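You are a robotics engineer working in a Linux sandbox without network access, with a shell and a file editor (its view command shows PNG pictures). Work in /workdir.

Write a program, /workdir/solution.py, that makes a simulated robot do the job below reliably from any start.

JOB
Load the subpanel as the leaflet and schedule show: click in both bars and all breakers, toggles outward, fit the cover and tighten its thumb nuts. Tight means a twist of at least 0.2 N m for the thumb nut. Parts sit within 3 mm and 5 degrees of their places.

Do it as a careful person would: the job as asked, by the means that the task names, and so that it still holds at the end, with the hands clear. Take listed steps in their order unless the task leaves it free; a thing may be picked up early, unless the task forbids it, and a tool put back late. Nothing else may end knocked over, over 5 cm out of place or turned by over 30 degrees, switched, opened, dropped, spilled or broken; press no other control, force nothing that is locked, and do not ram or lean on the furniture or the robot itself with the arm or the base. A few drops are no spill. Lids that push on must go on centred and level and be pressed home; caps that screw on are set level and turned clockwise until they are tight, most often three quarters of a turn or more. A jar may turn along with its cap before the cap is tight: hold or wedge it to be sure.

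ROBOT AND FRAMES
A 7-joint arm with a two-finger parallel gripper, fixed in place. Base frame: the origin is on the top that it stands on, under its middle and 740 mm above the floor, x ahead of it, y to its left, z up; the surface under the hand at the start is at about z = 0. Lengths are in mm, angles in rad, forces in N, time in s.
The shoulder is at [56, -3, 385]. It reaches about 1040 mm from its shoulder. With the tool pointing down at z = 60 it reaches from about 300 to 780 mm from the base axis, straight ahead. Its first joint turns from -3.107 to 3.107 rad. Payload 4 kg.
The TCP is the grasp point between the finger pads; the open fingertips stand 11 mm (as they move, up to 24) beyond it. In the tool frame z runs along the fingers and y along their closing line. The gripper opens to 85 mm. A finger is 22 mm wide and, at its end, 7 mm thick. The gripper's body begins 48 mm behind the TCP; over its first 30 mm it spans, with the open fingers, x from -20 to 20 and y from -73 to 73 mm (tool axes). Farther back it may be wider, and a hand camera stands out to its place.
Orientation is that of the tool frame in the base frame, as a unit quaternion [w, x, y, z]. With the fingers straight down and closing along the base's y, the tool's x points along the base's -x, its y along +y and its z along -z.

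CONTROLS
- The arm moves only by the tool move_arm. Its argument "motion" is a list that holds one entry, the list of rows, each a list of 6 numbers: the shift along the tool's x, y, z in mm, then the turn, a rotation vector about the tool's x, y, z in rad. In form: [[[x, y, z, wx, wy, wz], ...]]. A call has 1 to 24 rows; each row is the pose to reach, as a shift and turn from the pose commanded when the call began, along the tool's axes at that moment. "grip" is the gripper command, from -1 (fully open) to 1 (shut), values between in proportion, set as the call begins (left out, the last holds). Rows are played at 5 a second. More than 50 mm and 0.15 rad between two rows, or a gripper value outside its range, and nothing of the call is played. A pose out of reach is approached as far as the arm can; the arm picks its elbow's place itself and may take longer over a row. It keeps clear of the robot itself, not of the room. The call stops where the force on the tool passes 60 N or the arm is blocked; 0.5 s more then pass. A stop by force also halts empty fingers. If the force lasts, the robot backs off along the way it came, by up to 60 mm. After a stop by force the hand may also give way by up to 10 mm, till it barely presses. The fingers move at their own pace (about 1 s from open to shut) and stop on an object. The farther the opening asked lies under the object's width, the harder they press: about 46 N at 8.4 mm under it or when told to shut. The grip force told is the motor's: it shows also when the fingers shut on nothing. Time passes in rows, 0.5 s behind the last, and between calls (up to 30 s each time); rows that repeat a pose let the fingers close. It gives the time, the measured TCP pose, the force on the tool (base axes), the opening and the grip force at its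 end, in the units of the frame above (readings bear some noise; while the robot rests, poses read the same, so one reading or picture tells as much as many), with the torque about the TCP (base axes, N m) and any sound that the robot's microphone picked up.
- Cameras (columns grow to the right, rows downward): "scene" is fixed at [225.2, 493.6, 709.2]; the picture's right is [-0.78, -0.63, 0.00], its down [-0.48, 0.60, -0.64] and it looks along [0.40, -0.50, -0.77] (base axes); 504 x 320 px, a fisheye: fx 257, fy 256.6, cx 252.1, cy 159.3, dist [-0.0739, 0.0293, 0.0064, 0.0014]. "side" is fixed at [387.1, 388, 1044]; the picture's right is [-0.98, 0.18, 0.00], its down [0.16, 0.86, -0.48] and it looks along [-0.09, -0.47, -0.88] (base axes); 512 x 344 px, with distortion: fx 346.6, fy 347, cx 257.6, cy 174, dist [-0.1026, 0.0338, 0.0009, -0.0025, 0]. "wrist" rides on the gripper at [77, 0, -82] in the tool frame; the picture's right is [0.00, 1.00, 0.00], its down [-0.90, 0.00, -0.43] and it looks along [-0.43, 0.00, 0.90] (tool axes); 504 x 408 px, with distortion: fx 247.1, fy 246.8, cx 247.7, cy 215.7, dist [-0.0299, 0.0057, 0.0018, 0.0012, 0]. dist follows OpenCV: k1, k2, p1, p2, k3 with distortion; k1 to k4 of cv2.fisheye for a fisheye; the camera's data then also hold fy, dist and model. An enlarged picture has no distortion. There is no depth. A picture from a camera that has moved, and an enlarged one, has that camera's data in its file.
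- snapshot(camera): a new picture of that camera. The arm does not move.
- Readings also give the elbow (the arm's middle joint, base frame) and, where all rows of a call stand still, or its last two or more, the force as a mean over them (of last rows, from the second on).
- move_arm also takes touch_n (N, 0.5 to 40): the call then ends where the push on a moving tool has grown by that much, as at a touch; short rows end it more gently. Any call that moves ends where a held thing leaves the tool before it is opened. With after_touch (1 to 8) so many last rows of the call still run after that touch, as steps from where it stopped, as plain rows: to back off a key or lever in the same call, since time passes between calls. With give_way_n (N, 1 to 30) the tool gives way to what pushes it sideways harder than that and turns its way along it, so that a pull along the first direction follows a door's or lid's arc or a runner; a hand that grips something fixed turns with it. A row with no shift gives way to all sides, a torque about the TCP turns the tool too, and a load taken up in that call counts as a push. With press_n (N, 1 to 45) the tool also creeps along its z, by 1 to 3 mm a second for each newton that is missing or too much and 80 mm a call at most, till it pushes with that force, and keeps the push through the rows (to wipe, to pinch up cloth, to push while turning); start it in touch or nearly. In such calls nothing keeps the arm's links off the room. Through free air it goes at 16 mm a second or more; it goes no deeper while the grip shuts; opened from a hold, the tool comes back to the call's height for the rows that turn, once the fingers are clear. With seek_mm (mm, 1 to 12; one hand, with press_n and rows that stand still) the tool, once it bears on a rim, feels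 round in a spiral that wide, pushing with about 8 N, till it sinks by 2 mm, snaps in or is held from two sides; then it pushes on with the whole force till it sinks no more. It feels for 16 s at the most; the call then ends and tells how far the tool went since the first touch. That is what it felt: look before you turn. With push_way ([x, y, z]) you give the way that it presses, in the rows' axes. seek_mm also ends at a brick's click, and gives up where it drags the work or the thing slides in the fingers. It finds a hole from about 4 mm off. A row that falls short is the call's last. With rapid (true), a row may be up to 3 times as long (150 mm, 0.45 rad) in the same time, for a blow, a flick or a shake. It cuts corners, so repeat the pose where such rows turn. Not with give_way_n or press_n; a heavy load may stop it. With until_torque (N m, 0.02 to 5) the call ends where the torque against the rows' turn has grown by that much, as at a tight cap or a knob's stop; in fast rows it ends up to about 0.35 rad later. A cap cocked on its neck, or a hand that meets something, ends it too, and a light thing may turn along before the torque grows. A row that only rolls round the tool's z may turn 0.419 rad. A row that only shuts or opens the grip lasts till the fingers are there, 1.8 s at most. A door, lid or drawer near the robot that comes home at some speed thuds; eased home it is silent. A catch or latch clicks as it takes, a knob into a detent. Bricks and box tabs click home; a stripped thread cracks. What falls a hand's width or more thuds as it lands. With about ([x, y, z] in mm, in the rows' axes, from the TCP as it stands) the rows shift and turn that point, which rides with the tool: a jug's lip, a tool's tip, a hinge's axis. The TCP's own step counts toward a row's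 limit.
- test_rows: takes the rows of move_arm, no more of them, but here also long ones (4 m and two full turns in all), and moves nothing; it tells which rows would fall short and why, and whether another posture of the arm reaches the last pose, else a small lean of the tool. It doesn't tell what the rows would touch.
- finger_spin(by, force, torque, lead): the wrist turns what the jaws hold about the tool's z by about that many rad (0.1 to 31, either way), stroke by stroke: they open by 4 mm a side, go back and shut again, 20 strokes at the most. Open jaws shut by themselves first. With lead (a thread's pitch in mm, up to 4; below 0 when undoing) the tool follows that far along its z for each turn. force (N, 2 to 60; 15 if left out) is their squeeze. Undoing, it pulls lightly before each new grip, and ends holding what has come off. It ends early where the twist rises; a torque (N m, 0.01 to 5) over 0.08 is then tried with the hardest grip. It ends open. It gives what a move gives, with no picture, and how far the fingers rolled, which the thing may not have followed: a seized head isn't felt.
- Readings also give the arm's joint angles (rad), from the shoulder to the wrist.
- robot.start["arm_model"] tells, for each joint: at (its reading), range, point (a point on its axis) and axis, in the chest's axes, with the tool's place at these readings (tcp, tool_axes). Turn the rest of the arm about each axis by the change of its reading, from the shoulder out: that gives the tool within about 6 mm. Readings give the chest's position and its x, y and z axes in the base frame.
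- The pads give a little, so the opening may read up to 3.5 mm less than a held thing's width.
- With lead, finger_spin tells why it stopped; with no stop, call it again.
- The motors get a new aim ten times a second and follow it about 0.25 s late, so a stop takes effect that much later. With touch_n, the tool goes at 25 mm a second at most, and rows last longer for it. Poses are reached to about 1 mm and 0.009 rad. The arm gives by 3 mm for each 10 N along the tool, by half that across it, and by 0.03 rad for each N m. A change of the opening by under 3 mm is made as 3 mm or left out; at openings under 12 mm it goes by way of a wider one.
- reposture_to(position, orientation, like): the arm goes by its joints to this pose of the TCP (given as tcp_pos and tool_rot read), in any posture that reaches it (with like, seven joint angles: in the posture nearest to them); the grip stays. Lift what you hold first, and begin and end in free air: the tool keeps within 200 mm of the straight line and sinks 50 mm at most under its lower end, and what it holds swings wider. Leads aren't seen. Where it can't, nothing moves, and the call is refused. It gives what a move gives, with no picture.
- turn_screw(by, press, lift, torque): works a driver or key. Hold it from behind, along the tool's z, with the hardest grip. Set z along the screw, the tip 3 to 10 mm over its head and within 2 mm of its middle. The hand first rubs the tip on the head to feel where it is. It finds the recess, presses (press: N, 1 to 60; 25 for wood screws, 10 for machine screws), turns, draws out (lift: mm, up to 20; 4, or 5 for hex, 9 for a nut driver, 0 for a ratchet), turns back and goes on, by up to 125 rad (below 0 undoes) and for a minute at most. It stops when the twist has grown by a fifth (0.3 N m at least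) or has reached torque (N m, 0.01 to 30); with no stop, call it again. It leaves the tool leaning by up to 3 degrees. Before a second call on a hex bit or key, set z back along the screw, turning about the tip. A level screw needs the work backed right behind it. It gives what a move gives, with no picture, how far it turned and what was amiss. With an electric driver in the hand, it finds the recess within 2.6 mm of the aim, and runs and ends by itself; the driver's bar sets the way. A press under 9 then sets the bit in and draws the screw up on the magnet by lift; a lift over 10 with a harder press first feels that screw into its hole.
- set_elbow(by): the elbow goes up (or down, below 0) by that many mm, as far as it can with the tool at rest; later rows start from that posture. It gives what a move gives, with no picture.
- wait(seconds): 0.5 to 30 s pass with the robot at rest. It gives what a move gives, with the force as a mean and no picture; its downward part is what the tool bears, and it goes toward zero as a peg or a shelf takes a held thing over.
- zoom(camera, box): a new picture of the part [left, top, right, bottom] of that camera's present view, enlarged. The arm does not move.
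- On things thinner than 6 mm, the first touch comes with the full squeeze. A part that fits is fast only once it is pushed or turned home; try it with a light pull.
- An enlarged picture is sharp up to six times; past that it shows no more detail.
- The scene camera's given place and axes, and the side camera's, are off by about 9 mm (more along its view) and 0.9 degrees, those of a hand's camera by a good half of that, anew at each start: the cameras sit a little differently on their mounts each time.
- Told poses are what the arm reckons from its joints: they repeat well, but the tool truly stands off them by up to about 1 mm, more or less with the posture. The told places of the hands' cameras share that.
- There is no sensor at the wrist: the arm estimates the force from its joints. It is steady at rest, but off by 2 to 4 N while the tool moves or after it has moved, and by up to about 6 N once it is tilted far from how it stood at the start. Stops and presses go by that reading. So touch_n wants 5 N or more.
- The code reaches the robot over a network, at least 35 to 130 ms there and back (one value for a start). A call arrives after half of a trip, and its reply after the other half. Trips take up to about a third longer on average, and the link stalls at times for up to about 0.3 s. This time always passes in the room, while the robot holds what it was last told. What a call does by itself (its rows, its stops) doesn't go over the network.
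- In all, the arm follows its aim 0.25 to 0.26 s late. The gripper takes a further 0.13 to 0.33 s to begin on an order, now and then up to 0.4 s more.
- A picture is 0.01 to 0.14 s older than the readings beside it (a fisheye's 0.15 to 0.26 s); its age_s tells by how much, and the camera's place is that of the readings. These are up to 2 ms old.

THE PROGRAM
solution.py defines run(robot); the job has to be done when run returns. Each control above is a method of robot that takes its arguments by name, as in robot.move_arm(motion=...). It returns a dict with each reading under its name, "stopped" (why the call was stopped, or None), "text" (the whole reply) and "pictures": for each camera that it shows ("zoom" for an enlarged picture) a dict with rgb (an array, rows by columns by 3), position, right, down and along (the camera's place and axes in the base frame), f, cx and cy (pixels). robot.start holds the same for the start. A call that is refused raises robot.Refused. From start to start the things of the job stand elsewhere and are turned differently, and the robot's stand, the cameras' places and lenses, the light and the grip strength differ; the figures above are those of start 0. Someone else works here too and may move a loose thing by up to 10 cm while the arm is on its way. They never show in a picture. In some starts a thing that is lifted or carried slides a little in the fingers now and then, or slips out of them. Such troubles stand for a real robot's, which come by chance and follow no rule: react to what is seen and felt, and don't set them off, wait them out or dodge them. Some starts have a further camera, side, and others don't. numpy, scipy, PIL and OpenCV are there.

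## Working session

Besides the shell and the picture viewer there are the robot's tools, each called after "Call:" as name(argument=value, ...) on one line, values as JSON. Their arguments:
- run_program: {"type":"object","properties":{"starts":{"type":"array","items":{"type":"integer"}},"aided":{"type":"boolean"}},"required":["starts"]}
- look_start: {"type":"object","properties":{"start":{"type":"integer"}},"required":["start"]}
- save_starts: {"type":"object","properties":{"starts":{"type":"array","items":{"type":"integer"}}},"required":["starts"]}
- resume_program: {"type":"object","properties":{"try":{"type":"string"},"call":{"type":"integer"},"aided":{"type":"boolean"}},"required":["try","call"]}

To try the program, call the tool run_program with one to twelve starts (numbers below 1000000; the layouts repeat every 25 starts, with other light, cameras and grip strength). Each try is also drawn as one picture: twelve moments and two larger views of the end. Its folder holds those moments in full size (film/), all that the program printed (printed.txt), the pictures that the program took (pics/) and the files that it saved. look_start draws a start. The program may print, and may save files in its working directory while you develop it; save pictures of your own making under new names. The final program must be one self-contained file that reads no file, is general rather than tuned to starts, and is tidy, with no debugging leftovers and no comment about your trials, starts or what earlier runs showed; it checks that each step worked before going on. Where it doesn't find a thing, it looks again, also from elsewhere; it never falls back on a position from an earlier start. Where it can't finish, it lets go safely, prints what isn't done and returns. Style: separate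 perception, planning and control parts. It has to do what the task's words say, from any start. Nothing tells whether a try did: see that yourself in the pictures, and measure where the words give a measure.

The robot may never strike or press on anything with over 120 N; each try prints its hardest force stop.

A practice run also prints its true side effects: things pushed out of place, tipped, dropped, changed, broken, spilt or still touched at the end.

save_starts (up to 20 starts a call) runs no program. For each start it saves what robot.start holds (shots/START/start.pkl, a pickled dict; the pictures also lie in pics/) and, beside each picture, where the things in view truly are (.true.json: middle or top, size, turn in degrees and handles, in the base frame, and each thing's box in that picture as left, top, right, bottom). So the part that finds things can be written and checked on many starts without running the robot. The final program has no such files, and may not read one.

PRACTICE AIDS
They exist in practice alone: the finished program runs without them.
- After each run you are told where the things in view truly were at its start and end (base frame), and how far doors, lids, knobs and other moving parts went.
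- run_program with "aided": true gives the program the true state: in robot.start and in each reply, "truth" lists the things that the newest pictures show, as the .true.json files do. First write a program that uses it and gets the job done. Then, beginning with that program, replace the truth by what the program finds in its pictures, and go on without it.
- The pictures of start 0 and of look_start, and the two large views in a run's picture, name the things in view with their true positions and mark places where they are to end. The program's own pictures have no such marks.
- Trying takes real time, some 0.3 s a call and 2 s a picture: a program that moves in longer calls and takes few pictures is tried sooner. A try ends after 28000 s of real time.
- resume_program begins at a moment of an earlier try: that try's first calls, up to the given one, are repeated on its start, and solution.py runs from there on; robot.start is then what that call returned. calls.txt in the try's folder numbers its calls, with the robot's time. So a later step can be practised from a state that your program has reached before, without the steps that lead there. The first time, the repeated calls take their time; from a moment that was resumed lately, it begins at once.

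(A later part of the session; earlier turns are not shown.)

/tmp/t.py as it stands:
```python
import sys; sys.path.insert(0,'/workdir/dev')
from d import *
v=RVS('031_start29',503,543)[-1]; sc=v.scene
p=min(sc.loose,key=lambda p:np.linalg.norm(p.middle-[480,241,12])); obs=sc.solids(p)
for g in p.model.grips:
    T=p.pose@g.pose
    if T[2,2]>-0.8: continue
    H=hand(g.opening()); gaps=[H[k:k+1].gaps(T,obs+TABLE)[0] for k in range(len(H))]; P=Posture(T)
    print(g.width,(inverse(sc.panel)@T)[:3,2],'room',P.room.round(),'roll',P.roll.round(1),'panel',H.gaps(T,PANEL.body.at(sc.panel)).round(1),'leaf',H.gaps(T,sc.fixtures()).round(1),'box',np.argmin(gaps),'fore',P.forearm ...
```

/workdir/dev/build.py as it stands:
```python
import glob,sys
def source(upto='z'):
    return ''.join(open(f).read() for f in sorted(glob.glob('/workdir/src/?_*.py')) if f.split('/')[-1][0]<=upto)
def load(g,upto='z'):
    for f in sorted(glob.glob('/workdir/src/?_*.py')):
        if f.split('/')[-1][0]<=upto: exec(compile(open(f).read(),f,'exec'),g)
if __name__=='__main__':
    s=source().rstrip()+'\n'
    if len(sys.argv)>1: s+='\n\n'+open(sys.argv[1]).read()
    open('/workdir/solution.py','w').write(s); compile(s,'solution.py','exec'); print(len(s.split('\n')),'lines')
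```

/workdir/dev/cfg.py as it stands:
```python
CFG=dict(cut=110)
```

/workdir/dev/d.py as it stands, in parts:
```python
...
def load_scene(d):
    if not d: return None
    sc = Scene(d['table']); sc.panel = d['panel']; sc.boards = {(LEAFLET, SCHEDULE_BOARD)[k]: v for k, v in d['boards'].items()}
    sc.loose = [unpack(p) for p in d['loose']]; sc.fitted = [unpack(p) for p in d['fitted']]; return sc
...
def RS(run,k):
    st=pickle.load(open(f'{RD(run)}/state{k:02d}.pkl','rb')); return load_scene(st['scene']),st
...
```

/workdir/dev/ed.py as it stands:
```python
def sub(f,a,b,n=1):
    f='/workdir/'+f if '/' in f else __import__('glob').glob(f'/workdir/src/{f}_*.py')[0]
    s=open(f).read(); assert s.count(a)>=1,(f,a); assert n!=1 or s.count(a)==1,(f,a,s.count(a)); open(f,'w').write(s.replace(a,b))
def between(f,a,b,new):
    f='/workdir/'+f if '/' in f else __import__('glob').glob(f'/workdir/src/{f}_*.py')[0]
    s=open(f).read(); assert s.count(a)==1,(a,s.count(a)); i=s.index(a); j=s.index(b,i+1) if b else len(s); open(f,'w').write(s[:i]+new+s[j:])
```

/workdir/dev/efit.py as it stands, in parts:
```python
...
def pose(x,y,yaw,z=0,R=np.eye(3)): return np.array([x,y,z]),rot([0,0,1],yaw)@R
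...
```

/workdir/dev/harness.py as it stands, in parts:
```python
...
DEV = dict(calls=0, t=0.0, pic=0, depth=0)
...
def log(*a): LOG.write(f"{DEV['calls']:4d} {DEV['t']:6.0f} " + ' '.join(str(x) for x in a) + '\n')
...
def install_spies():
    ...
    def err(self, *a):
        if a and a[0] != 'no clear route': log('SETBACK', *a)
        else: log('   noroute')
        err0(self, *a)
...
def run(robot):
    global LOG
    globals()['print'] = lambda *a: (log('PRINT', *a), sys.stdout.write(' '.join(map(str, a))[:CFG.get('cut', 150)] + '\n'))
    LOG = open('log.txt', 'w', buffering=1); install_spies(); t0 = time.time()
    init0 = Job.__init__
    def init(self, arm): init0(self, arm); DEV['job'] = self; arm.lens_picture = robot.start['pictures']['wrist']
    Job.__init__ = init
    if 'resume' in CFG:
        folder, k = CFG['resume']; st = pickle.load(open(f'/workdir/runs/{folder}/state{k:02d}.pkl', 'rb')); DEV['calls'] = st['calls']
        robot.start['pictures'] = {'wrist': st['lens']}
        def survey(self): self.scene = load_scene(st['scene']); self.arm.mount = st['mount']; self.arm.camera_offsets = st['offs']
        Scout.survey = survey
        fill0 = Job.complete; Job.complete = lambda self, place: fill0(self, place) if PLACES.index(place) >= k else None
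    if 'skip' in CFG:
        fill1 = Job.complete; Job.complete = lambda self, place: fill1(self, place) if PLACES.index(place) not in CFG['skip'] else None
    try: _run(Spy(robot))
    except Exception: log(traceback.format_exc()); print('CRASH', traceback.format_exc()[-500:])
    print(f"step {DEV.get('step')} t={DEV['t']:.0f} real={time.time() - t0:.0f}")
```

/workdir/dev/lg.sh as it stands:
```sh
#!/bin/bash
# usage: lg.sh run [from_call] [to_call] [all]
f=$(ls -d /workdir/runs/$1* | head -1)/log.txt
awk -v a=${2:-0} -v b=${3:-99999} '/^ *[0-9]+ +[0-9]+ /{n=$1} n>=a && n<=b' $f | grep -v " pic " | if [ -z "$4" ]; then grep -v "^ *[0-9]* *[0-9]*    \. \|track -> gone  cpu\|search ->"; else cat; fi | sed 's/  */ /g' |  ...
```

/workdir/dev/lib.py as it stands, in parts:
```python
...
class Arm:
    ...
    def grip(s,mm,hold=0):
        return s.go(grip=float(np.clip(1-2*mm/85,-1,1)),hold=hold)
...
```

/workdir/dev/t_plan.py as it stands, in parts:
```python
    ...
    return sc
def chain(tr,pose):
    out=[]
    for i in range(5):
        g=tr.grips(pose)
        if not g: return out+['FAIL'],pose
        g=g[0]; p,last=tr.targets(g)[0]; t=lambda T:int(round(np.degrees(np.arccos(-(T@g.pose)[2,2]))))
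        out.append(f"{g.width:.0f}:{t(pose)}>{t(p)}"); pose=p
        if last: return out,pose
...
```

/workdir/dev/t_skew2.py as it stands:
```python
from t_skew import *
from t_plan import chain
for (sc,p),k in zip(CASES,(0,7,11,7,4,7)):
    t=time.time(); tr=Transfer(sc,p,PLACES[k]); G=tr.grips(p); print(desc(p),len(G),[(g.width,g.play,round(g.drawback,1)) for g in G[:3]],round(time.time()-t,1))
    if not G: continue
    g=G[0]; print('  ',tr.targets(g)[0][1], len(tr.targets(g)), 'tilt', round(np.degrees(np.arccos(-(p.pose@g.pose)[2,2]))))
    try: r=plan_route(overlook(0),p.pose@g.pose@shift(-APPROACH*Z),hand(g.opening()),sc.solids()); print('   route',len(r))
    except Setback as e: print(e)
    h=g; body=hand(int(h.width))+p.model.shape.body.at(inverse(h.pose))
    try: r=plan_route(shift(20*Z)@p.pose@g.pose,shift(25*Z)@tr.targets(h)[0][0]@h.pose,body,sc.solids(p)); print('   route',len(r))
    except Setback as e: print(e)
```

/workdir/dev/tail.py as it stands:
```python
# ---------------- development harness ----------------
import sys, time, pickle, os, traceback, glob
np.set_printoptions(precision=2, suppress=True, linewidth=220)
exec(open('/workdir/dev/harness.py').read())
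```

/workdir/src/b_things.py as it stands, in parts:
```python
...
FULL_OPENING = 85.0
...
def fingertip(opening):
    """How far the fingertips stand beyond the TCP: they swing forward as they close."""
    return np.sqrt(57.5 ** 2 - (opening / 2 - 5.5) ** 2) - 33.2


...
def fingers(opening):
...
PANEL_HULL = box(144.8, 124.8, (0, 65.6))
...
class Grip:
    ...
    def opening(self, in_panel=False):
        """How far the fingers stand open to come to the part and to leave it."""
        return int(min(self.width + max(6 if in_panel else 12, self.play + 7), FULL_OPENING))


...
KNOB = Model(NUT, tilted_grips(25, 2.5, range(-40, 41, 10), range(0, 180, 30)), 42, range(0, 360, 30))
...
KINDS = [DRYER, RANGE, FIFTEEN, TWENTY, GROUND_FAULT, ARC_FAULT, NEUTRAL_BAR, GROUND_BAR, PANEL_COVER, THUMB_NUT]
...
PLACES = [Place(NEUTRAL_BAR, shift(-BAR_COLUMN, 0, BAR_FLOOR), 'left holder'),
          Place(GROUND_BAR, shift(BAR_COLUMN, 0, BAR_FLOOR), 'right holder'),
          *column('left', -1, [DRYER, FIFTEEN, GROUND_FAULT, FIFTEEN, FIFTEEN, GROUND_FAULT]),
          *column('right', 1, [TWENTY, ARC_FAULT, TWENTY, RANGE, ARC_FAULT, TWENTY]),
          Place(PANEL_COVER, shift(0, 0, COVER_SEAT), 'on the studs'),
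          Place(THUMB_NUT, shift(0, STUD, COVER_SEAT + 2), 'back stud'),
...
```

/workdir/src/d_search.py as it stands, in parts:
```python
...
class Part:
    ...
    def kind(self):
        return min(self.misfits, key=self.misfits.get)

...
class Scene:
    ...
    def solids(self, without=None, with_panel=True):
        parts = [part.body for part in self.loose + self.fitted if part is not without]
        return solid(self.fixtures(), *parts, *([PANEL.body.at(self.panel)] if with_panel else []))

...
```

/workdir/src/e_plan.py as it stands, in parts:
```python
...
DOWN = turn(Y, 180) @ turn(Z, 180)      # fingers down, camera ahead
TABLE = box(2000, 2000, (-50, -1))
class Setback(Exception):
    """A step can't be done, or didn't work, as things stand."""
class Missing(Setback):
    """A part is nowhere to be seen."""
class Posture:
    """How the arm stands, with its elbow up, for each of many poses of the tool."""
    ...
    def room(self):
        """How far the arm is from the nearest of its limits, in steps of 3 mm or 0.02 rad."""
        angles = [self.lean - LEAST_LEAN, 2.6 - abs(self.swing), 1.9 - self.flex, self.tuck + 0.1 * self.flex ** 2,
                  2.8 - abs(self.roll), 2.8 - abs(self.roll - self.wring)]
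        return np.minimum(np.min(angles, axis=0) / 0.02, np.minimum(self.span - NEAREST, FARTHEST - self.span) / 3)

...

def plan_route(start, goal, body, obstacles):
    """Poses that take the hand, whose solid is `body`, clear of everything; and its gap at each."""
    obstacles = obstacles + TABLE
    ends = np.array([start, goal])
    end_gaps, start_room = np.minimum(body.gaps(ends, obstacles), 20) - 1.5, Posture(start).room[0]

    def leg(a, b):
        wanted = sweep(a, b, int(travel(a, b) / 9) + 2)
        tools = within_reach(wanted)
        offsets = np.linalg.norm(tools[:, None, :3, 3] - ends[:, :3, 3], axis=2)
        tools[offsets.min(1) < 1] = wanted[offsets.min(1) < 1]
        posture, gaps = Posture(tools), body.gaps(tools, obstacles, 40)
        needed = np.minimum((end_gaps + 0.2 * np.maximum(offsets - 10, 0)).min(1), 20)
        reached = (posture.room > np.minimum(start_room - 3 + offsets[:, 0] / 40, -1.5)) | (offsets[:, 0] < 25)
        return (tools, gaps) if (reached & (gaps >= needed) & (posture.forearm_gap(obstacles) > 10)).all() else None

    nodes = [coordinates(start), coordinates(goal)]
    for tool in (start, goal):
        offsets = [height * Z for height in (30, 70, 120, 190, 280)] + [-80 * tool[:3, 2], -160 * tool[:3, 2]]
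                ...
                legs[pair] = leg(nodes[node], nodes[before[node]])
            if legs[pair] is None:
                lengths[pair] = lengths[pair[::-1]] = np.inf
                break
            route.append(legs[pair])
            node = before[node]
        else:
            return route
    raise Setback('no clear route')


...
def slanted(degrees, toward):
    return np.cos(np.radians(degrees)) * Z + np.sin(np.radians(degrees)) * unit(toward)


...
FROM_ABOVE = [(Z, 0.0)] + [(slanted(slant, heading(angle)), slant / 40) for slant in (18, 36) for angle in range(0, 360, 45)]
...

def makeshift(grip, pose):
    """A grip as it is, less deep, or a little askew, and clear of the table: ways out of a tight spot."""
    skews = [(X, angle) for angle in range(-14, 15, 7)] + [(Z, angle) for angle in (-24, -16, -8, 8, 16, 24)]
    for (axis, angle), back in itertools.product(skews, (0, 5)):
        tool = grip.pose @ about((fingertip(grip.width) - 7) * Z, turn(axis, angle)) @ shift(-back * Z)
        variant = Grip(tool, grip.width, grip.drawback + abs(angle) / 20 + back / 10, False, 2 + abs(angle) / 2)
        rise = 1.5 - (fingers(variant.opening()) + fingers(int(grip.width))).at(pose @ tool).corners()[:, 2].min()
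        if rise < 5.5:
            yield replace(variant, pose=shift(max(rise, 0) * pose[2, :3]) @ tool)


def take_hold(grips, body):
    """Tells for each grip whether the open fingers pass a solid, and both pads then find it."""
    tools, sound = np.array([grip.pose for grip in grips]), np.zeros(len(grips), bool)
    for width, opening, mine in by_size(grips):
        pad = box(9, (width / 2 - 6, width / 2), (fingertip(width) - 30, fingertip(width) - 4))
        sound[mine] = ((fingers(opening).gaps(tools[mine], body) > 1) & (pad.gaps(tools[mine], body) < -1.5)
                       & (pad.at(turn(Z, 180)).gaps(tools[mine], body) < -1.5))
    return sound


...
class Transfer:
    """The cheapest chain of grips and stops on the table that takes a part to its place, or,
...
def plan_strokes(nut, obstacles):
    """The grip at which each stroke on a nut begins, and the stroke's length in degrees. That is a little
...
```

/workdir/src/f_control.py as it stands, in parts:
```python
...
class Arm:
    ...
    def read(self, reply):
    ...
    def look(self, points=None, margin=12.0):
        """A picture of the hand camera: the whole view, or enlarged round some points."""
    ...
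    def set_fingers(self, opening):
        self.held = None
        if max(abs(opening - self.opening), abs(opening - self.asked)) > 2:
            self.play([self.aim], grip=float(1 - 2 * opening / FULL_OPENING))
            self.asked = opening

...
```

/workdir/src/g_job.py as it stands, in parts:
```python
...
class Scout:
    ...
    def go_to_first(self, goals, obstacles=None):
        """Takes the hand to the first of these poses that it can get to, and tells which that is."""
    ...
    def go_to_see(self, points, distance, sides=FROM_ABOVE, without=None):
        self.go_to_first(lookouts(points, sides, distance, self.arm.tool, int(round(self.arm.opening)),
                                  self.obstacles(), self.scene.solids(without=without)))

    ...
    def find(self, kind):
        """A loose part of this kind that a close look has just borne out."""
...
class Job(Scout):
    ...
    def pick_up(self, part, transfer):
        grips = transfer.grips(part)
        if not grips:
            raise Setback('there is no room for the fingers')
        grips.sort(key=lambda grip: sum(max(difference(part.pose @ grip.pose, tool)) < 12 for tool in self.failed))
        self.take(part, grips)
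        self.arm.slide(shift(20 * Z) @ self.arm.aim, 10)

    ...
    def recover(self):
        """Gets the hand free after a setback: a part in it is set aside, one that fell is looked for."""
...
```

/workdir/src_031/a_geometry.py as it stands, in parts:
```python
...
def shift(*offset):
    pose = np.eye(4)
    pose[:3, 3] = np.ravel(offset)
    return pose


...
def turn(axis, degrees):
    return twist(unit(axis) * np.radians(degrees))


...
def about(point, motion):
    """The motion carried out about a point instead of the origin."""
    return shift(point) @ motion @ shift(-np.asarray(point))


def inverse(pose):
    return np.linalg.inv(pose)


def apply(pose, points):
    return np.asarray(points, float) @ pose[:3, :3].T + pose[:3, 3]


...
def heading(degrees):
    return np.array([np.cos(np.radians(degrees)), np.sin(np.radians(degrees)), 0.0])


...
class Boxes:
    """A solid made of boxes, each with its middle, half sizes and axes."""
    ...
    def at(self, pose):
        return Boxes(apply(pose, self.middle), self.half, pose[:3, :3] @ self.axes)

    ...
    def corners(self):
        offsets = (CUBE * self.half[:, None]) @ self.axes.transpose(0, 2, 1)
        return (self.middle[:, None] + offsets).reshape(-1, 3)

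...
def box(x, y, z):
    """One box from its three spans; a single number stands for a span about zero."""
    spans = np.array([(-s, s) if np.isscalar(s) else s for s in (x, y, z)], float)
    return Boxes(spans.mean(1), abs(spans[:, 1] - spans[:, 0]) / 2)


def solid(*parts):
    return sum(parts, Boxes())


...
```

```bash
cd /workdir && cat > /tmp/e.py <<'E'
exec(open('/workdir/dev/ed.py').read())
between('e', "def makeshift(grip, pose):", "def take_hold", '''def makeshift(grip, pose):
    """A grip as it is, less deep, or turned a little, and clear of the table: ways out of a tight spot."""
    turns = [(X, 0)] + [(axis, side * angle) for axis, angles in ((X, (7, 14)), (Y, (5, 10)), (Z, (6, 12, 18, 24)))
                        for angle in angles for side in (-1, 1)]
    for (axis, angle), back in itertools.product(turns, (0, 5)):
        tool = grip.pose @ about((fingertip(grip.width) - 7) * Z, turn(axis, angle)) @ shift(-back * Z)
        skew = abs(angle) * (axis is not Y)
        variant = Grip(tool, grip.width, grip.drawback + skew / 15 + back / 10, False, 2 + skew / 2)
        rise = 1.5 - (fingers(variant.opening()) + fingers(int(grip.width))).at(pose @ tool).corners()[:, 2].min()
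        if rise < 5.5:
            yield replace(variant, pose=shift(max(rise, 0) * pose[2, :3]) @ tool)


''')
E
python /tmp/e.py; python dev/t_skew2.py; python /tmp/t.py >/dev/null; sed -i 's/def chain(tr,pose):/def chain(tr,pose,model=None):/; s/g=tr.grips(pose)/g=tr.grips(Part(tr.model,pose))/' dev/t_plan.py; time python dev/t_plan.py | cut -c1-220
```

```text
<neutral b [288 -52   7] -x s=0.56 g=1.4 scr=0.0> 83 [(18, 5.5, np.float64(0.5)), (18, 5.5, np.float64(1.0)), (18, 9.0, np.float64(1.1))] 1.8
   False 39 tilt 17
   route 1
   route 3
<ground fa [480 241  12] -y s=0.52 g=1.4 mis=0.15/0.58> 3 [(76, 2.0, 0.8), (76, 2.0, 1.3), (76, 2.0, 1.3)] 1.1
   False 53 tilt 10
   route 1
no clear route
<range bre [494 778  25] +y s=1.00 g=inf> 14 [(44, 5.5, 1.7), (44, 9.0, 2.1), (44, 5.5, 1.7)] 1.0
   False 13 tilt 45
   route 2
   route 2
<ground fa [184 111  12] -y s=0.44 g=1.3 mis=0.12/0.41> 34 [(44, 0.0, 1.2), (42, 9.0, np.float64(1.1)), (42, 9.0, np.float64(1.1))] 1.1
   False 44 tilt 15
   route 2
   route 2
<ground fa [141 356  12] -y s=0.40 g=1.3 mis=0.21/0.37> 8 [(42, 0.0, np.float64(0.3)), (42, 0.0, np.float64(0.1)), (76, 0.0, 0.8)] 0.6
   False 31 tilt 30
   route 1
   route 3
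<ground fa [ 87 262  12] -y s=0.42 g=1.4 mis=0.23/0.54> 3 [(44, 0.0, 1.2), (44, 0.0, 1.2), (44, 0.0, 1.2)] 0.5
   False 46 tilt 15
   route 2
   route 1
0 9 18:15>75,18:30>30,14:75>15 14:0>0 42:30>60,42:0>0 42:15>75,42:0>0 42:15>75,42:8>8 42:15>75,42:8>8 44:15>15,42:30>60,42:8>8 42:30>30,42:15>15 42:0>0,42:75>15 42:0>0,42:30>60,42:0>0 42:30>60,42:0>0 42:0>0,42:68>22 44:1
1 9 18:45>45,14:60>30,14:15>15 18:30>60,14:45>45,14:15>15 42:30>60,42:0>0 42:30>60,42:8>8 42:15>75,42:8>8 42:5>85,42:8>8 42:30>60,42:15>15 42:0>0,42:30>60,42:22>22 42:15>75,42:0>0 42:0>0,42:30>60,42:8>8 42:15>75,42:8>8 4
2 8 18:45>45,14:45>45,14:0>0 18:0>0,18:45>45,14:75>15 42:0>0 42:0>0 42:15>75,42:0>0 42:15>75,42:8>8 42:0>0,42:30>60,42:8>8 42:30>60,42:8>8 42:15>75,42:0>0 42:15>75,42:0>0 42:30>60,42:8>8 42:30>60,42:8>8 42:15>75,42:15>15
3 8 18:45>45,14:60>30 18:60>30,14:45>45,14:15>15 42:45>45,42:0>0 42:15>75,42:8>8 42:8>8 42:0>0,42:30>60,42:8>8 42:0>0,42:30>60,42:15>15 42:30>60,42:15>15 42:15>75,42:0>0 42:0>0,42:30>60,42:8>8 42:0>0,42:15>75,42:8>8 42:8
4 9 18:45>45,18:30>30,14:60>30 18:45>45,14:30>30,14:60>30 42:15>15,42:15>75,42:0>0 42:0>0,42:15>75,42:0>0 42:15>75,42:0>0 42:15>75,42:0>0 42:30>60,42:0>0 76:10>10,42:45>45 42:30>60,42:0>0 42:30>60,42:0>0 42:30>60,42:0>0 
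5 8 18:30>60,14:45>45,14:0>0 18:0>0,18:45>45,14:45>45,14:15>15 42:0>0 42:15>75,42:0>0 42:0>0,42:30>60,42:8>8 42:15>75,42:8>8 42:0>0,42:30>60,42:8>8 76:0>0,42:15>75,42:8>8 42:60>30 42:15>75,42:0>0 42:30>60,42:8>8 42:75>15
6 8 18:0>0,18:45>45,14:75>15 18:45>45,14:60>30 42:30>60,42:0>0 42:0>0,42:30>60,42:0>0 42:30>60,42:8>8 42:30>60,42:8>8 42:15>15,42:30>60,42:8>8 42:30>60,42:8>8 42:60>30 42:8>8 42:0>0,42:30>60,42:8>8 42:0>0,42:75>15 42:30>
7 8 18:30>60,14:45>45,14:0>0 18:45>45,14:75>15 42:15>75,42:0>0 42:0>0,42:15>75,42:0>0 42:15>15,42:0>0 42:45>45,42:8>8 42:30>60,42:8>8 42:0>0,42:30>60,42:8>8 42:30>60,42:0>0 42:0>0 42:15>75,42:8>8 76:15>15,42:68>22 42:15>
8 8 18:45>45,14:60>30,14:0>0 18:30>60,14:45>45,14:15>15 42:15>75,42:0>0 42:0>0 42:30>60,42:8>8 42:0>0,42:15>75,42:8>8 42:15>75,42:8>8 42:30>60,42:8>8 42:75>15 42:30>60,42:0>0 42:15>15,42:30>60,42:8>8 42:0>0,42:75>15 42:1
9 8 14:0>0 18:30>60,14:45>45,14:15>15 42:15>75,42:0>0 42:8>8 42:30>60,42:8>8 42:30>60,42:8>8 76:0>0,42:30>60,42:15>15 42:30>60,42:15>15 42:30>60,42:0>0 42:15>75,42:8>8 42:0>0,42:30>60,42:8>8 42:0>0,42:68>22 42:30>60,42:2
10 9 14:0>0 18:45>45,14:45>45,14:15>15 42:0>0,42:53>37,42:0>0 42:30>60,42:0>0 44:15>15,42:30>60,42:0>0 76:15>75,42:8>8 42:30>60,42:8>8 76:15>15,42:30>60,42:8>8 42:30>60,42:0>0 42:30>60,42:0>0 42:30>60,42:0>0 76:30>30,42:
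11 10 18:60>30,14:60>30 18:0>0,18:60>30,14:75>15 42:0>0 42:15>75,42:0>0 42:30>60,42:0>0 42:30>60,42:8>8 42:15>75,42:8>8 42:20>20,42:30>60,42:8>8 42:15>75,42:0>0 42:15>15 42:15>75,42:0>0 42:30>60,42:8>8 42:15>75,42:8>8 42
12 8 14:0>0 18:30>60,18:30>30,14:75>15 42:15>15,42:60>30,42:0>0 42:30>60,42:0>0 42:0>0 42:15>75,42:8>8 42:30>60,42:8>8 42:15>75,42:8>8 42:0>0,42:60>30 42:30>60,42:0>0 76:15>75,42:8>8 42:0>0,42:75>15 42:15>75,42:8>8 42:15
13 8 14:0>0 18:0>0,18:45>45,14:60>30,14:15>15 42:0>0,42:45>45,42:0>0 42:0>0,42:45>45,42:0>0 42:30>60,42:0>0 42:30>60,42:0>0 42:30>60,42:0>0 42:15>15,42:45>45 42:0>0 76:15>75,42:0>0 76:15>75,42:0>0 42:60>30 42:0>0,42:30>6
14 9 18:30>60,14:60>30 18:45>45,14:30>30,14:60>30 44:15>15,42:45>45,42:0>0 42:0>0 42:0>0,42:30>60,42:0>0 42:15>75,42:0>0 42:0>0,42:45>45 42:15>15,42:45>45 42:0>0 42:30>60,42:0>0 42:30>60,42:0>0 42:0>0,42:75>15 42:30>60,4
15 9 18:15>75,14:45>45,14:0>0 18:45>45,14:60>30 42:30>60,42:0>0 42:0>0 42:30>60,42:0>0 42:0>0 42:0>0,42:30>60,42:8>8 42:30>60,42:8>8 42:45>45 42:15>75,42:0>0 42:30>60,42:0>0 42:8>8 42:15>15,42:30>60,42:8>8 76:15>15,42:30
16 8 18:30>60,14:60>30 18:0>0,18:60>30,14:60>30 42:15>15,42:45>45,42:0>0 42:0>0,42:45>45,42:0>0 42:30>60,42:0>0 42:0>0,42:45>45,42:0>0 42:15>15,42:30>60,42:0>0 76:0>0,42:45>45,42:8>8 42:0>0 42:15>75,42:0>0 42:30>60,42:0>
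17 8 18:15>75,14:45>45 18:15>75,14:45>45,14:15>15 42:15>75,42:0>0 42:30>60,42:0>0 42:0>0 42:30>60,42:0>0 42:30>60,42:0>0 76:0>0,42:45>45 42:0>0 42:0>0,42:30>60,42:0>0 42:15>75,42:0>0 42:60>30 42:15>75,42:8>8 42:45>45,42:
18 9 18:30>60,14:45>45 18:15>75,14:30>60,14:15>15 76:45>45,42:30>60,42:0>0 42:0>0 42:0>0,42:30>60,42:0>0 76:30>60,42:0>0 42:15>15,42:30>60,42:0>0 42:45>45 42:15>75,42:0>0 42:30>60,42:0>0 42:15>15,42:15>75,42:0>0 76:30>30
19 8 18:15>75,18:30>30,14:60>30 18:45>45,18:30>30,14:75>15 42:15>75,42:0>0 42:30>60,42:8>8 42:0>0,42:8>8 42:15>75,42:8>8 42:15>75,42:15>15 42:0>0,42:30>60,42:15>15 42:15>75,42:0>0 42:8>8 42:15>75,42:8>8 42:0>0,42:68>22 4
20 9 14:0>0 18:45>45,14:30>30,14:75>15 42:0>0,42:53>37,42:0>0 42:30>60,42:0>0 42:30>60,42:8>8 76:0>0,42:30>60,42:8>8 42:30>60,42:8>8 76:0>0,42:30>60,42:8>8 42:30>60,42:0>0 42:15>75,42:0>0 76:30>30,42:30>60,42:8>8 42:8>8 
21 9 18:17>75,18:30>30,14:75>15 18:45>45,14:45>45,14:15>15 42:15>75,42:0>0 42:30>60,42:0>0 42:0>0 42:30>60,42:8>8 42:15>15,42:30>60,42:8>8 76:0>0,42:30>60,42:8>8 42:15>75,42:0>0 42:0>0 42:15>75,42:0>0 42:15>15,42:75>15 7
22 8 14:0>0 18:45>45,14:60>30 42:15>75,42:0>0 42:0>0 42:15>75,42:0>0 42:15>75,42:0>0 42:15>75,42:8>8 42:15>15,42:30>60,42:8>8 42:0>0 42:30>60,42:0>0 42:30>60,42:0>0 76:15>15,42:75>15 42:15>75,42:8>8 76:15>15,42:15>75,42:
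23 8 18:15>15,18:30>60,14:60>30 18:0>0,18:45>45,14:45>45,14:15>15 42:0>0,42:45>45,42:0>0 42:15>75,42:0>0 42:30>60,42:0>0 42:15>75,42:0>0 42:15>15,42:30>60,42:8>8 76:0>0,42:30>60,42:8>8 42:15>75,42:0>0 42:15>15,42:15>75,4
24 8 14:0>0 18:15>75,14:30>60,14:15>15 42:0>0,42:45>45,42:0>0 42:0>0,42:15>75,42:0>0 42:30>60,42:8>8 42:30>60,42:8>8 42:30>60,42:8>8 42:30>60,42:15>15 42:0>0,42:60>30 42:15>75,42:8>8 42:15>75,42:8>8 76:15>15,42:75>15 42:
real	3m31.125s
user	3m31.831s
sys	0m1.166s
```

```bash
cd /workdir && cat > /tmp/e.py <<'E'
exec(open('/workdir/dev/ed.py').read())
sub('e', '''def plan_route(start, goal, body, obstacles):
    """Poses that take the hand, whose solid is `body`, clear of everything; and its gap at each."""
    obstacles = obstacles + TABLE
''', '''def plan_route(start, goal, body, obstacles):
    """Poses that take the hand, whose solid is `body`, clear of everything; and its gap at each."""
    for narrows in (10, 90):
        if route := find_route(start, goal, body, obstacles + TABLE, narrows):
            return route
    raise Setback('there is no clear route')


def find_route(start, goal, body, obstacles, narrows):
    """A route that has as little room as its ends only within `narrows` mm of them, if there is one."""
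''')
sub('e', "np.maximum(offsets - 10, 0)", "np.maximum(offsets - narrows, 0)")
sub('e', "    raise Setback('no clear route')\n", "    return None\n")
sub('dev/harness.py', "a[0] != 'no clear route'", "a[0] != 'there is no clear route'")
E
python /tmp/e.py; python dev/t_skew2.py | grep -c "route [0-9]"; cat > /tmp/t.py <<'E'
import sys; sys.path.insert(0,'/workdir/dev')
from d import *
for run in ['031_start36','031_start3','031_start5','031_start49','031_start35','031_start2']:
    sc,st=RS(run,16); sc.loose=[]
    for pl in PLACES[-2:]:
        nut=sc.panel@pl.pose; obs=solid(sc.solids(without=sc.fitted[-1]) if pl is PLACES[-2] else sc.solids())
        g,l=plan_strokes(nut,obs); print(run,pl.where,l,round(np.degrees(np.arccos(-g.pose[2,2]))),end=' | ')
    print(st['calls'],RS(run,15)[1]['calls'],RS(run,14)[1]['calls'])
E
python /tmp/t.py
```

```text
12
031_start36 back stud 265 0 | 031_start36 front stud 130 20 | 1149 975 949
031_start3 back stud 265 0 | 031_start3 front stud 130 40 | 1015 827 776
031_start5 back stud 265 0 | 031_start5 front stud 130 25 | 1312 1073 1047
031_start49 back stud 265 0 | 031_start49 front stud 130 25 | 888 752 731
031_start35 back stud 265 0 | 031_start35 front stud 130 15 | 931 766 742
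031_start2 back stud 265 0 | 031_start2 front stud 130 20 | 953 722 698
```

```bash
cd /workdir && cat > /tmp/e.py <<'E'
exec(open('/workdir/dev/ed.py').read())
sub('dev/harness.py', "        folder, k = CFG['resume']; st =", """        def when(folder, k): return next(float(l.split()[1]) for l in open(f'/workdir/runs/{folder}/log.txt') if f'fill ===== {k} ' in l)
        folder, k = min(CFG['resume'], key=lambda c: abs(when(*c) - robot.start['time'])); st =""")
sub('dev/harness.py', "    if 'skip' in CFG:", """    if 'offset' in CFG:
        lower0 = Job.lower; rng = np.random.default_rng(1)
        Job.lower = lambda self, target, *a: lower0(self, shift(CFG['offset'] * (self.part.model is not KNOB) * heading(rng.uniform(0, 360))) @ target, *a)
    if 'extra' in CFG: exec(open(CFG['extra']).read(), globals())
    if 'skip' in CFG:""")
E
python /tmp/e.py; echo "CFG=dict(cut=110,resume=[('031_start3',14),('031_start36',14)],offset=2.0)" > dev/cfg.py; python dev/build.py dev/tail.py
```

```text
2063 lines
```

Call:
resume_program(try="031_start3", call=776, aided=true)

```text
start 3: the program ran to its end; ended at 1983 s after 303 calls; force stops 0; side effects: none; picture: runs/032_start3/film.png
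truly, at the start (base frame, mm): subpanel middle [293.0, 42.0, 42.0], turned -91.0 degrees; panel cover middle [259.0, -267.0, 9.0], turned -90.0 degrees; neutral bar middle [470.0, -32.0, 7.0], turned -8.0 degrees; ground bar middle [619.0, -334.0, 7.0], turned -51.0 degrees; dryer breaker middle [463.0, 319.0, 25.0], turned -169.0 degrees; fifteen amp breaker middle [472.0, 547.0, 12.0], turned 167.0 degrees; ground fault breaker middle [474.0, 236.0, 12.0], turned 15.0 degrees; fifteen amp breaker middle [393.0, 412.0, 12.0], turned -164.0 degrees; fifteen amp breaker middle [204.0, 461.0, 12.0], turned -178.0 degrees; ground fault breaker middle [385.0, 264.0, 34.0], turned -91.0 degrees; twenty amp breaker middle [121.0, 261.0, 12.0], turned 83.0 degrees; arc fault breaker middle [255.0, 578.0, 12.0], turned -145.0 degrees; twenty amp breaker middle [100.0, 449.0, 12.0], turned -67.0 degrees; range breaker middle [384.0, 513.0, 34.0], turned -81.0 degrees; arc fault breaker middle [293.0, 468.0, 12.0], turned 82.0 degrees; twenty amp breaker middle [298.0, 269.0, 12.0], turned 23.0 degrees
truly, at the end (base frame, mm): subpanel middle [295.0, 41.0, 42.0], turned -91.0 degrees; panel cover middle [293.0, 41.0, 75.0], turned -90.0 degrees; neutral bar middle [296.0, 154.0, 47.0], turned 89.0 degrees; ground bar middle [293.0, -72.0, 47.0], turned 89.0 degrees; dryer breaker middle [359.0, 82.0, 48.0], turned -91.0 degrees; fifteen amp breaker middle [320.0, 83.0, 48.0], turned -91.0 degrees; ground fault breaker middle [219.0, 84.0, 48.0], turned -91.0 degrees; fifteen amp breaker middle [270.0, 83.0, 48.0], turned -91.0 degrees; fifteen amp breaker middle [244.0, 83.0, 48.0], turned -91.0 degrees; ground fault breaker middle [295.0, 83.0, 48.0], turned -91.0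 degrees; twenty amp breaker middle [218.0, 1.0, 48.0], turned -91.0 degrees; arc fault breaker middle [243.0, 0.0, 48.0], turned -91.0 degrees; twenty amp breaker middle [370.0, -1.0, 48.0], turned -91.0 degrees; range breaker middle [281.0, 0.0, 48.0], turned -91.0 degrees; arc fault breaker middle [345.0, -1.0, 48.0], turned -91.0 degrees; twenty amp breaker middle [319.0, 0.0, 48.0], turned -91.0 degrees
step 16 t=1983 real=905
```

```bash
cd /workdir; ls -d runs/03[2-9]*; W=150 dev/lg.sh 032_start3 0 99999 all | grep "seek\|touch_n\|=====\|twist\|SETBACK\|in_hand\|let_go" | sed 's/ q \[[^]]*\] el [0-9]*//' | cut -c1-230 | head -70; grep -m3 seek runs/032_start3/log.txt
```

```text
runs/032_start3
 776 0 fill ===== 14 cover on the studs
 785 1435 . 8 touch_n=12 p [ 262. -267.3 30. ] F [-0.5 0.8 -1.4] Tz 0.11 op 28.0 stops so far: 2
 790 1443 in_hand s=0.88 seen=0.26 w=1127 [-0.4 0.3 0. 0.1 0.1 -0.1] 
 795 1450 . 8 touch_n=8.0 p [295.9 41.6 96.3] F [ 0.4 1.7 -4.1] Tz 0.1 op 16.0 stops so far: 2 stopped in row
 796 1451 let_go snaps=0 pops=0
 799 1455 fill ===== 15 thumb nut back stud
 807 1465 . 7 touch_n=12 p [ 485.9 -329.2 27.2] F [-1. -0.2 -0.8] Tz 0.06 op 37.7 stops so far: 2
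 812 1472 in_hand s=0.60 seen=0.61 w=85 [ 0.3 -0.4 -0.6 -0. 0. 0. ] 
 815 1476 . 8 touch_n=8.0 p [399.4 40.3 101.4] F [-0.8 -0.2 0.2] Tz -0.01 op 24.8 stops so far: 2 stopped in
 815 1476 let_go snaps=0 pops=0
 824 1498 twist -> False len=265 od=False z=103.3 cpu=0.0
 834 1521 twist -> False len=265 od=False z=102.6 cpu=0.0
 841 1540 twist -> False len=265 od=False z=101.6 cpu=0.0
 849 1562 twist -> False len=265 od=False z=100.4 cpu=0.0
 856 1582 twist -> False len=265 od=False z=100.2 cpu=0.0
 864 1602 twist -> False len=265 od=False z=99.9 cpu=0.0
 871 1622 twist -> False len=265 od=False z=99.1 cpu=0.0
 878 1641 twist -> False len=265 od=False z=97.3 cpu=0.0
 888 1658 twist -> True len=265 od=False z=97.5 cpu=0.0
 890 1660 fill ===== 16 thumb nut front stud
 898 1670 . 7 touch_n=12 p [470.4 95.5 29.5] F [-0.1 1.6 -0.9] Tz -0.09 op 36.8 stops so far: 2
 903 1678 in_hand s=0.64 seen=0.66 w=84 [ 0.2 1.7 0.4 -0.1 0. -0. ] 
 905 1680 . 7 touch_n=8.0 p [192.7 39.8 114.1] F [-0.3 1.6 -1.4] Tz 0.1 op 26.5 stops so far: 2 stopped in ro
 906 1685 . 5 press_n=10 push_way= seek_mm=3 p [195.6 38.5 104.4] F [-0.5 0.4 -1.6] Tz 0.07 op 24.8 the tool 
 906 1685 let_go snaps=0 pops=0
 916 1703 twist -> False len=130 od=False z=105.1 cpu=0.0
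 921 1715 twist -> False len=130 od=False z=105.1 cpu=0.0
 930 1732 twist -> False len=130 od=False z=104.4 cpu=0.0
 936 1744 twist -> False len=130 od=False z=103.5 cpu=0.0
 946 1760 twist -> False len=130 od=False z=102.9 cpu=0.0
 955 1776 twist -> False len=130 od=False z=103.6 cpu=0.0
 969 1795 twist -> False len=130 od=False z=102.9 cpu=0.0
 980 1813 twist -> False len=130 od=False z=102.2 cpu=0.0
 987 1826 twist -> False len=130 od=False z=101.7 cpu=0.0
 993 1839 twist -> False len=130 od=False z=101.8 cpu=0.0
 998 1851 twist -> False len=130 od=False z=101.3 cpu=0.0
1006 1866 twist -> False len=130 od=False z=100.5 cpu=0.0
1016 1882 twist -> False len=130 od=False z=100.9 cpu=0.0
1027 1899 twist -> False len=130 od=False z=100.5 cpu=0.0
1040 1918 twist -> False len=130 od=False z=99.4 cpu=0.0
1046 1931 twist -> False len=130 od=False z=99.1 cpu=0.0
1053 1946 twist -> False len=130 od=False z=99.0 cpu=0.0
1064 1963 twist -> False len=130 od=False z=99.2 cpu=0.0
1076 1978 twist -> True len=130 od=True z=99.1 cpu=0.0
 906   1685    . 5 press_n=10 push_way= seek_mm=3 p [195.6  38.5 104.4] F [-0.5  0.4 -1.6] Tz 0.07 op 24.8 q [ 0.1  0.8  0.3  2.4 -0.7  0.6  0.4] el 676 the tool went since the first touch: [2.3, -1.5, -9.3] stops so far: 2 stopped in row 5: it sank and bears again, or is held from two sides; the commanded pose is now the measured one
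```

View /workdir/runs/032_start3/film.png

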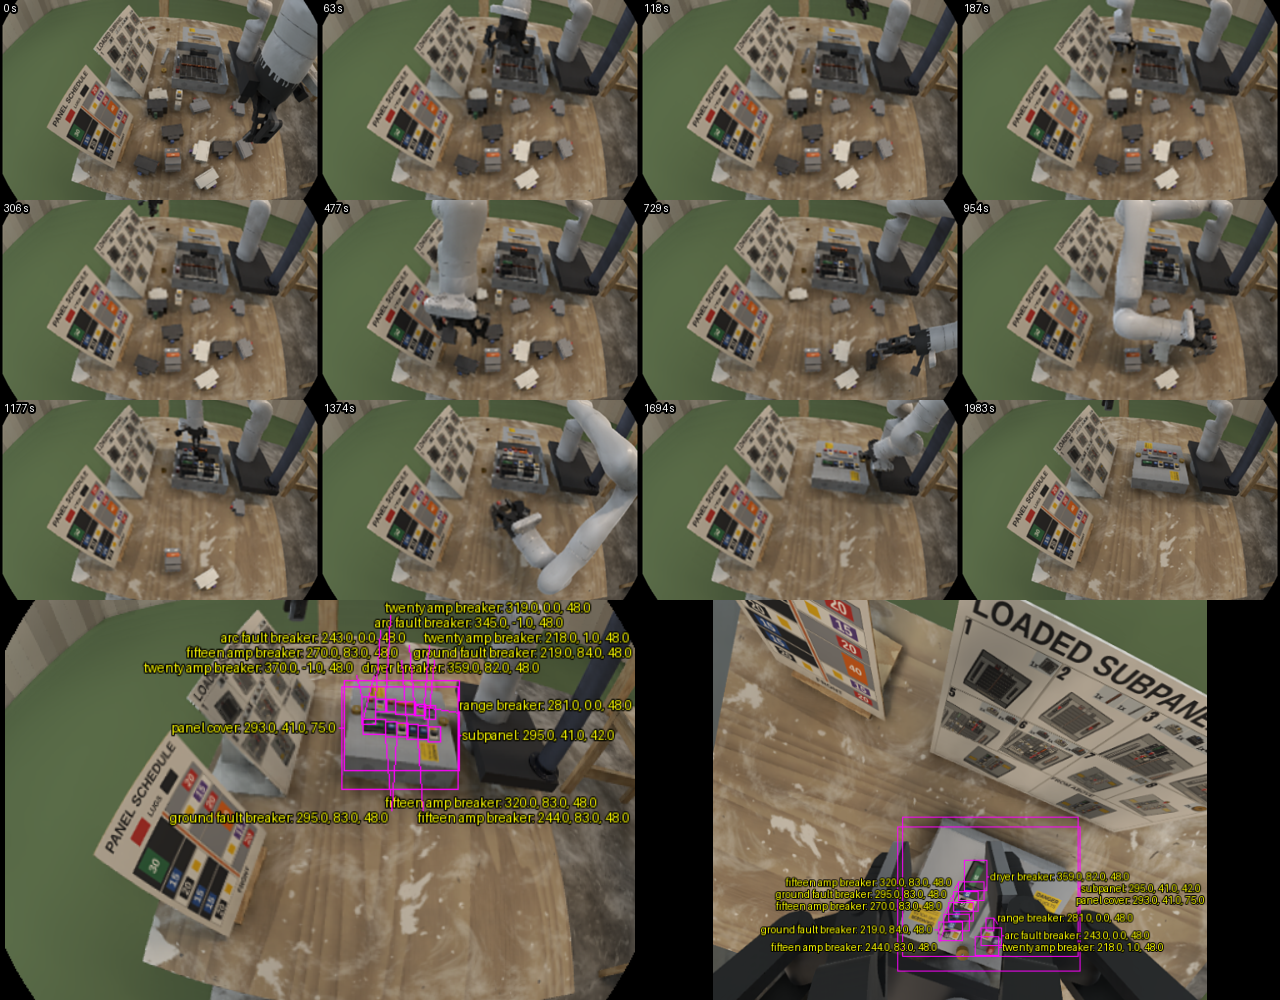

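```bash
cd /workdir && W=150 dev/lg.sh 032_start3 1053 1080 all | sed 's/ q \[[^]]*\] el [0-9]*//; s/stops so far: 2//' | cut -c1-150; python - <<'E'
import pickle,glob
d=pickle.load(open(sorted(glob.glob('/workdir/runs/032_start3/v*.pkl'))[-1],'rb')); print(d['truth'][0]); print([t['name'] for t in d['truth']])
E
```

```text
1053 1946 . 2 p [195.4 38.1 99. ] F [-1.3 -1.1 -0.4] Tz 0.18 op 24.8 
1053 1946 twist -> False len=130 od=False z=99.0 cpu=0.0
1054 1947 . 1 grip=0.13 p [195.5 38.6 98.9] F [ 0.1 2.2 -1.6] Tz 0.16 op 36.8 
1055 1951 . 17 p [186. 51.9 99.2] F [-0.3 0.4 -2.3] Tz -0.08 op 36.8 
1056 1952 . 1 p [186.1 51.4 99.5] F [-0.8 0.1 -2.8] Tz -0.04 op 36.8 
1057 1954 . 1 grip=1.0 p [186. 51.5 99.5] F [-1. 0. -2.8] Tz -0.07 op 24.8 
1058 1957 . 17 until_torque=0.3 p [196.5 45.2 99.2] F [ 0.6 0.3 -0.9] Tz -0.17 op 24.8  stoppe
1059 1958 . 2 p [196.9 43.8 99.2] F [ 0.1 1.5 -1.4] Tz 0.38 op 24.8 
1060 1959 . 2 p [196.8 42.5 99.4] F [2.7 2.4 0.9] Tz 0.58 op 24.8 
1061 1960 . 2 p [196.9 41.4 99.1] F [2.2 0.6 2. ] Tz 0.53 op 25.2 
1062 1961 . 2 p [196.8 40.3 99.1] F [ 1.7 -0.4 2.8] Tz 0.74 op 25.2 
1063 1962 . 2 p [196.5 39.1 99. ] F [ 1.7 -0.5 1.3] Tz 0.83 op 25.2 
1064 1963 . 2 p [196. 37.9 99.2] F [4.3 0.1 4.5] Tz 1.01 op 25.6 
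1064 1963 twist -> False len=130 od=False z=99.2 cpu=0.0
1065 1964 . 1 grip=0.13 p [196. 37.9 99.2] F [-1. 2.6 -1.2] Tz 0.13 op 37.2 
1066 1968 . 17 p [184.7 51.6 98.5] F [-1. 0.4 -2.5] Tz -0.08 op 37.2 
1067 1969 . 1 p [185.8 51.9 98.6] F [-0.6 0.1 -1.4] Tz -0.07 op 37.2 
1068 1970 . 1 p [186.3 50.6 98.9] F [-0.5 0.6 -1.9] Tz -0.1 op 37.2 
1069 1971 . 1 grip=1.0 p [186.4 51. 99.3] F [ 0.4 0.5 -1.7] Tz -0.15 op 26.5 
1070 1972 . 2 p [187.2 51.6 99.4] F [-0.5 1.6 -2. ] Tz 0.29 op 26.7 
1071 1973 . 2 p [188.6 51.3 99. ] F [ 1.7 -0.1 -0.4] Tz 0.2 op 26.7 
1072 1974 . 2 p [189.9 51.7 99.2] F [ 1. 1.3 -2. ] Tz -0.11 op 26.5 
1073 1975 . 2 p [190.9 51. 99.4] F [-0.5 2.3 1.7] Tz -0.3 op 25.6 
1074 1976 . 2 p [191.8 50.9 99.1] F [1.4 4.8 0.4] Tz 0.62 op 25.2 
1075 1977 . 2 p [193.5 51.1 99.1] F [4.7 4.2 2.8] Tz 0.71 op 26.0 
1076 1978 . 2 p [195.8 51.4 99.1] F [4.5 5.4 3.1] Tz 0.58 op 26.7 
1076 1978 twist -> True len=130 od=True z=99.1 cpu=0.0
1077 1979 . 1 grip=0.13 p [195.8 51.4 99.1] F [-0.3 1.3 -2.3] Tz 0.02 op 37.2 
1078 1981 . 3 p [208.2 64.9 125.3] F [ 0.4 1.8 -3.5] Tz 0.01 op 37.2 
1079 1983 . 10 p [499.8 193.3 400.2] F [-1.2 0.4 -1.6] Tz -0.03 op 37.2 
1079 1983 PRINT step 16 t=1983 real=905
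{'name': 'subpanel', 'centre': [293.0, 42.0, 42.0], 'size': [290.0, 250.0, 84.0], 'yaw': -91.0, 'tilt': 0, 'foot_top_z': [0.0, 84.0]}
['subpanel', 'panel cover', 'neutral bar', 'ground bar', 'dryer breaker', 'fifteen amp breaker', 'ground fault breaker', 'fifteen amp breaker', 'fifteen amp breaker', 'ground fault breaker', 'twenty amp breaker', 'arc fault breaker', 'twenty amp breaker', 'range breaker', 'arc fault breaker', 'twenty amp breaker']
```

```bash
cd /workdir && cat > dev/x_drop.py <<'E'
# dev hook: after n places, drop parts into the panel and photograph them
import os
_rng = np.random.default_rng()
_N = {100: 0, 101: 2, 102: 3, 103: 5, 105: 7, 106: 9}
def _drop_run(self, place):
    k = PLACES.index(place); n = DEV.setdefault('n', None)
    if n is None:
        key = int(abs(self.scene.panel[0, 3]) * 10) ; n = DEV['n'] = CFG['fill'].pop(0) if False else None
    return k
_complete = Job.complete
def _claim():
    for i, n in enumerate(CFG['fills']):
        try: os.close(os.open(f"/workdir/tmp/claim_{CFG['tag']}_{i}", os.O_CREAT | os.O_EXCL)); return n
        except FileExistsError: pass
    return 4
def complete(self, place):
    k = PLACES.index(place)
    if 'n' not in DEV: DEV['n'] = _claim(); log('FILL', DEV['n'])
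    if k < DEV['n']: return _complete(self, place)
    if k >= min(DEV['n'] + 4, 14): raise Missing('dev stop')
    arm, panel = self.arm, self.scene.panel
    self.unseen = box(150, 130, (0, 120)).at(panel) if k > DEV['n'] else Boxes()
    try:
        part = self.find(place.kind); self.pick_up(part, Transfer(self.scene, part, None))
        goals = []
        while len(goals) < 10:
            T = shift(apply(panel, [_rng.uniform(-120, 120), _rng.uniform(-100, 100), _rng.uniform(170, 220)])) @ turn(Z, _rng.uniform(0, 360)) @ turn(X, _rng.uniform(0, 40)) @ DOWN
            if Posture(T).room[0] > 5: goals.append(T)
        self.go_to_first(goals); log('DROP', part.kind.name, (inverse(panel) @ arm.tool)[:3, 3].round())
        arm.set_fingers(FULL_OPENING); self.scene.loose.remove(part); self.part = None
        self.unseen = box(150, 130, (0, 120)).at(panel); corners = PANEL_HULL.at(panel).corners(); ns = []
        for side in [Z] + [slanted(24, heading(a)) for a in range(0, 360, 90)]:
            with suppress(Setback):
                self.go_to_see(corners, 370, [(way, 3 * np.linalg.norm(way - side)) for way in [side] + [w for w, _ in FROM_ABOVE]])
                ns.append(arm.look(corners, 30).n)
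        log('DROPPED', KINDS.index(part.kind), *ns)
    except Setback: self.recover()
Job.complete = complete
E
echo "CFG=dict(cut=60,extra='/workdir/dev/x_drop.py',tag='a',fills=[0,2,3,4,5,6,8,10])" > dev/cfg.py; python dev/build.py dev/tail.py
```

```text
2063 lines
```

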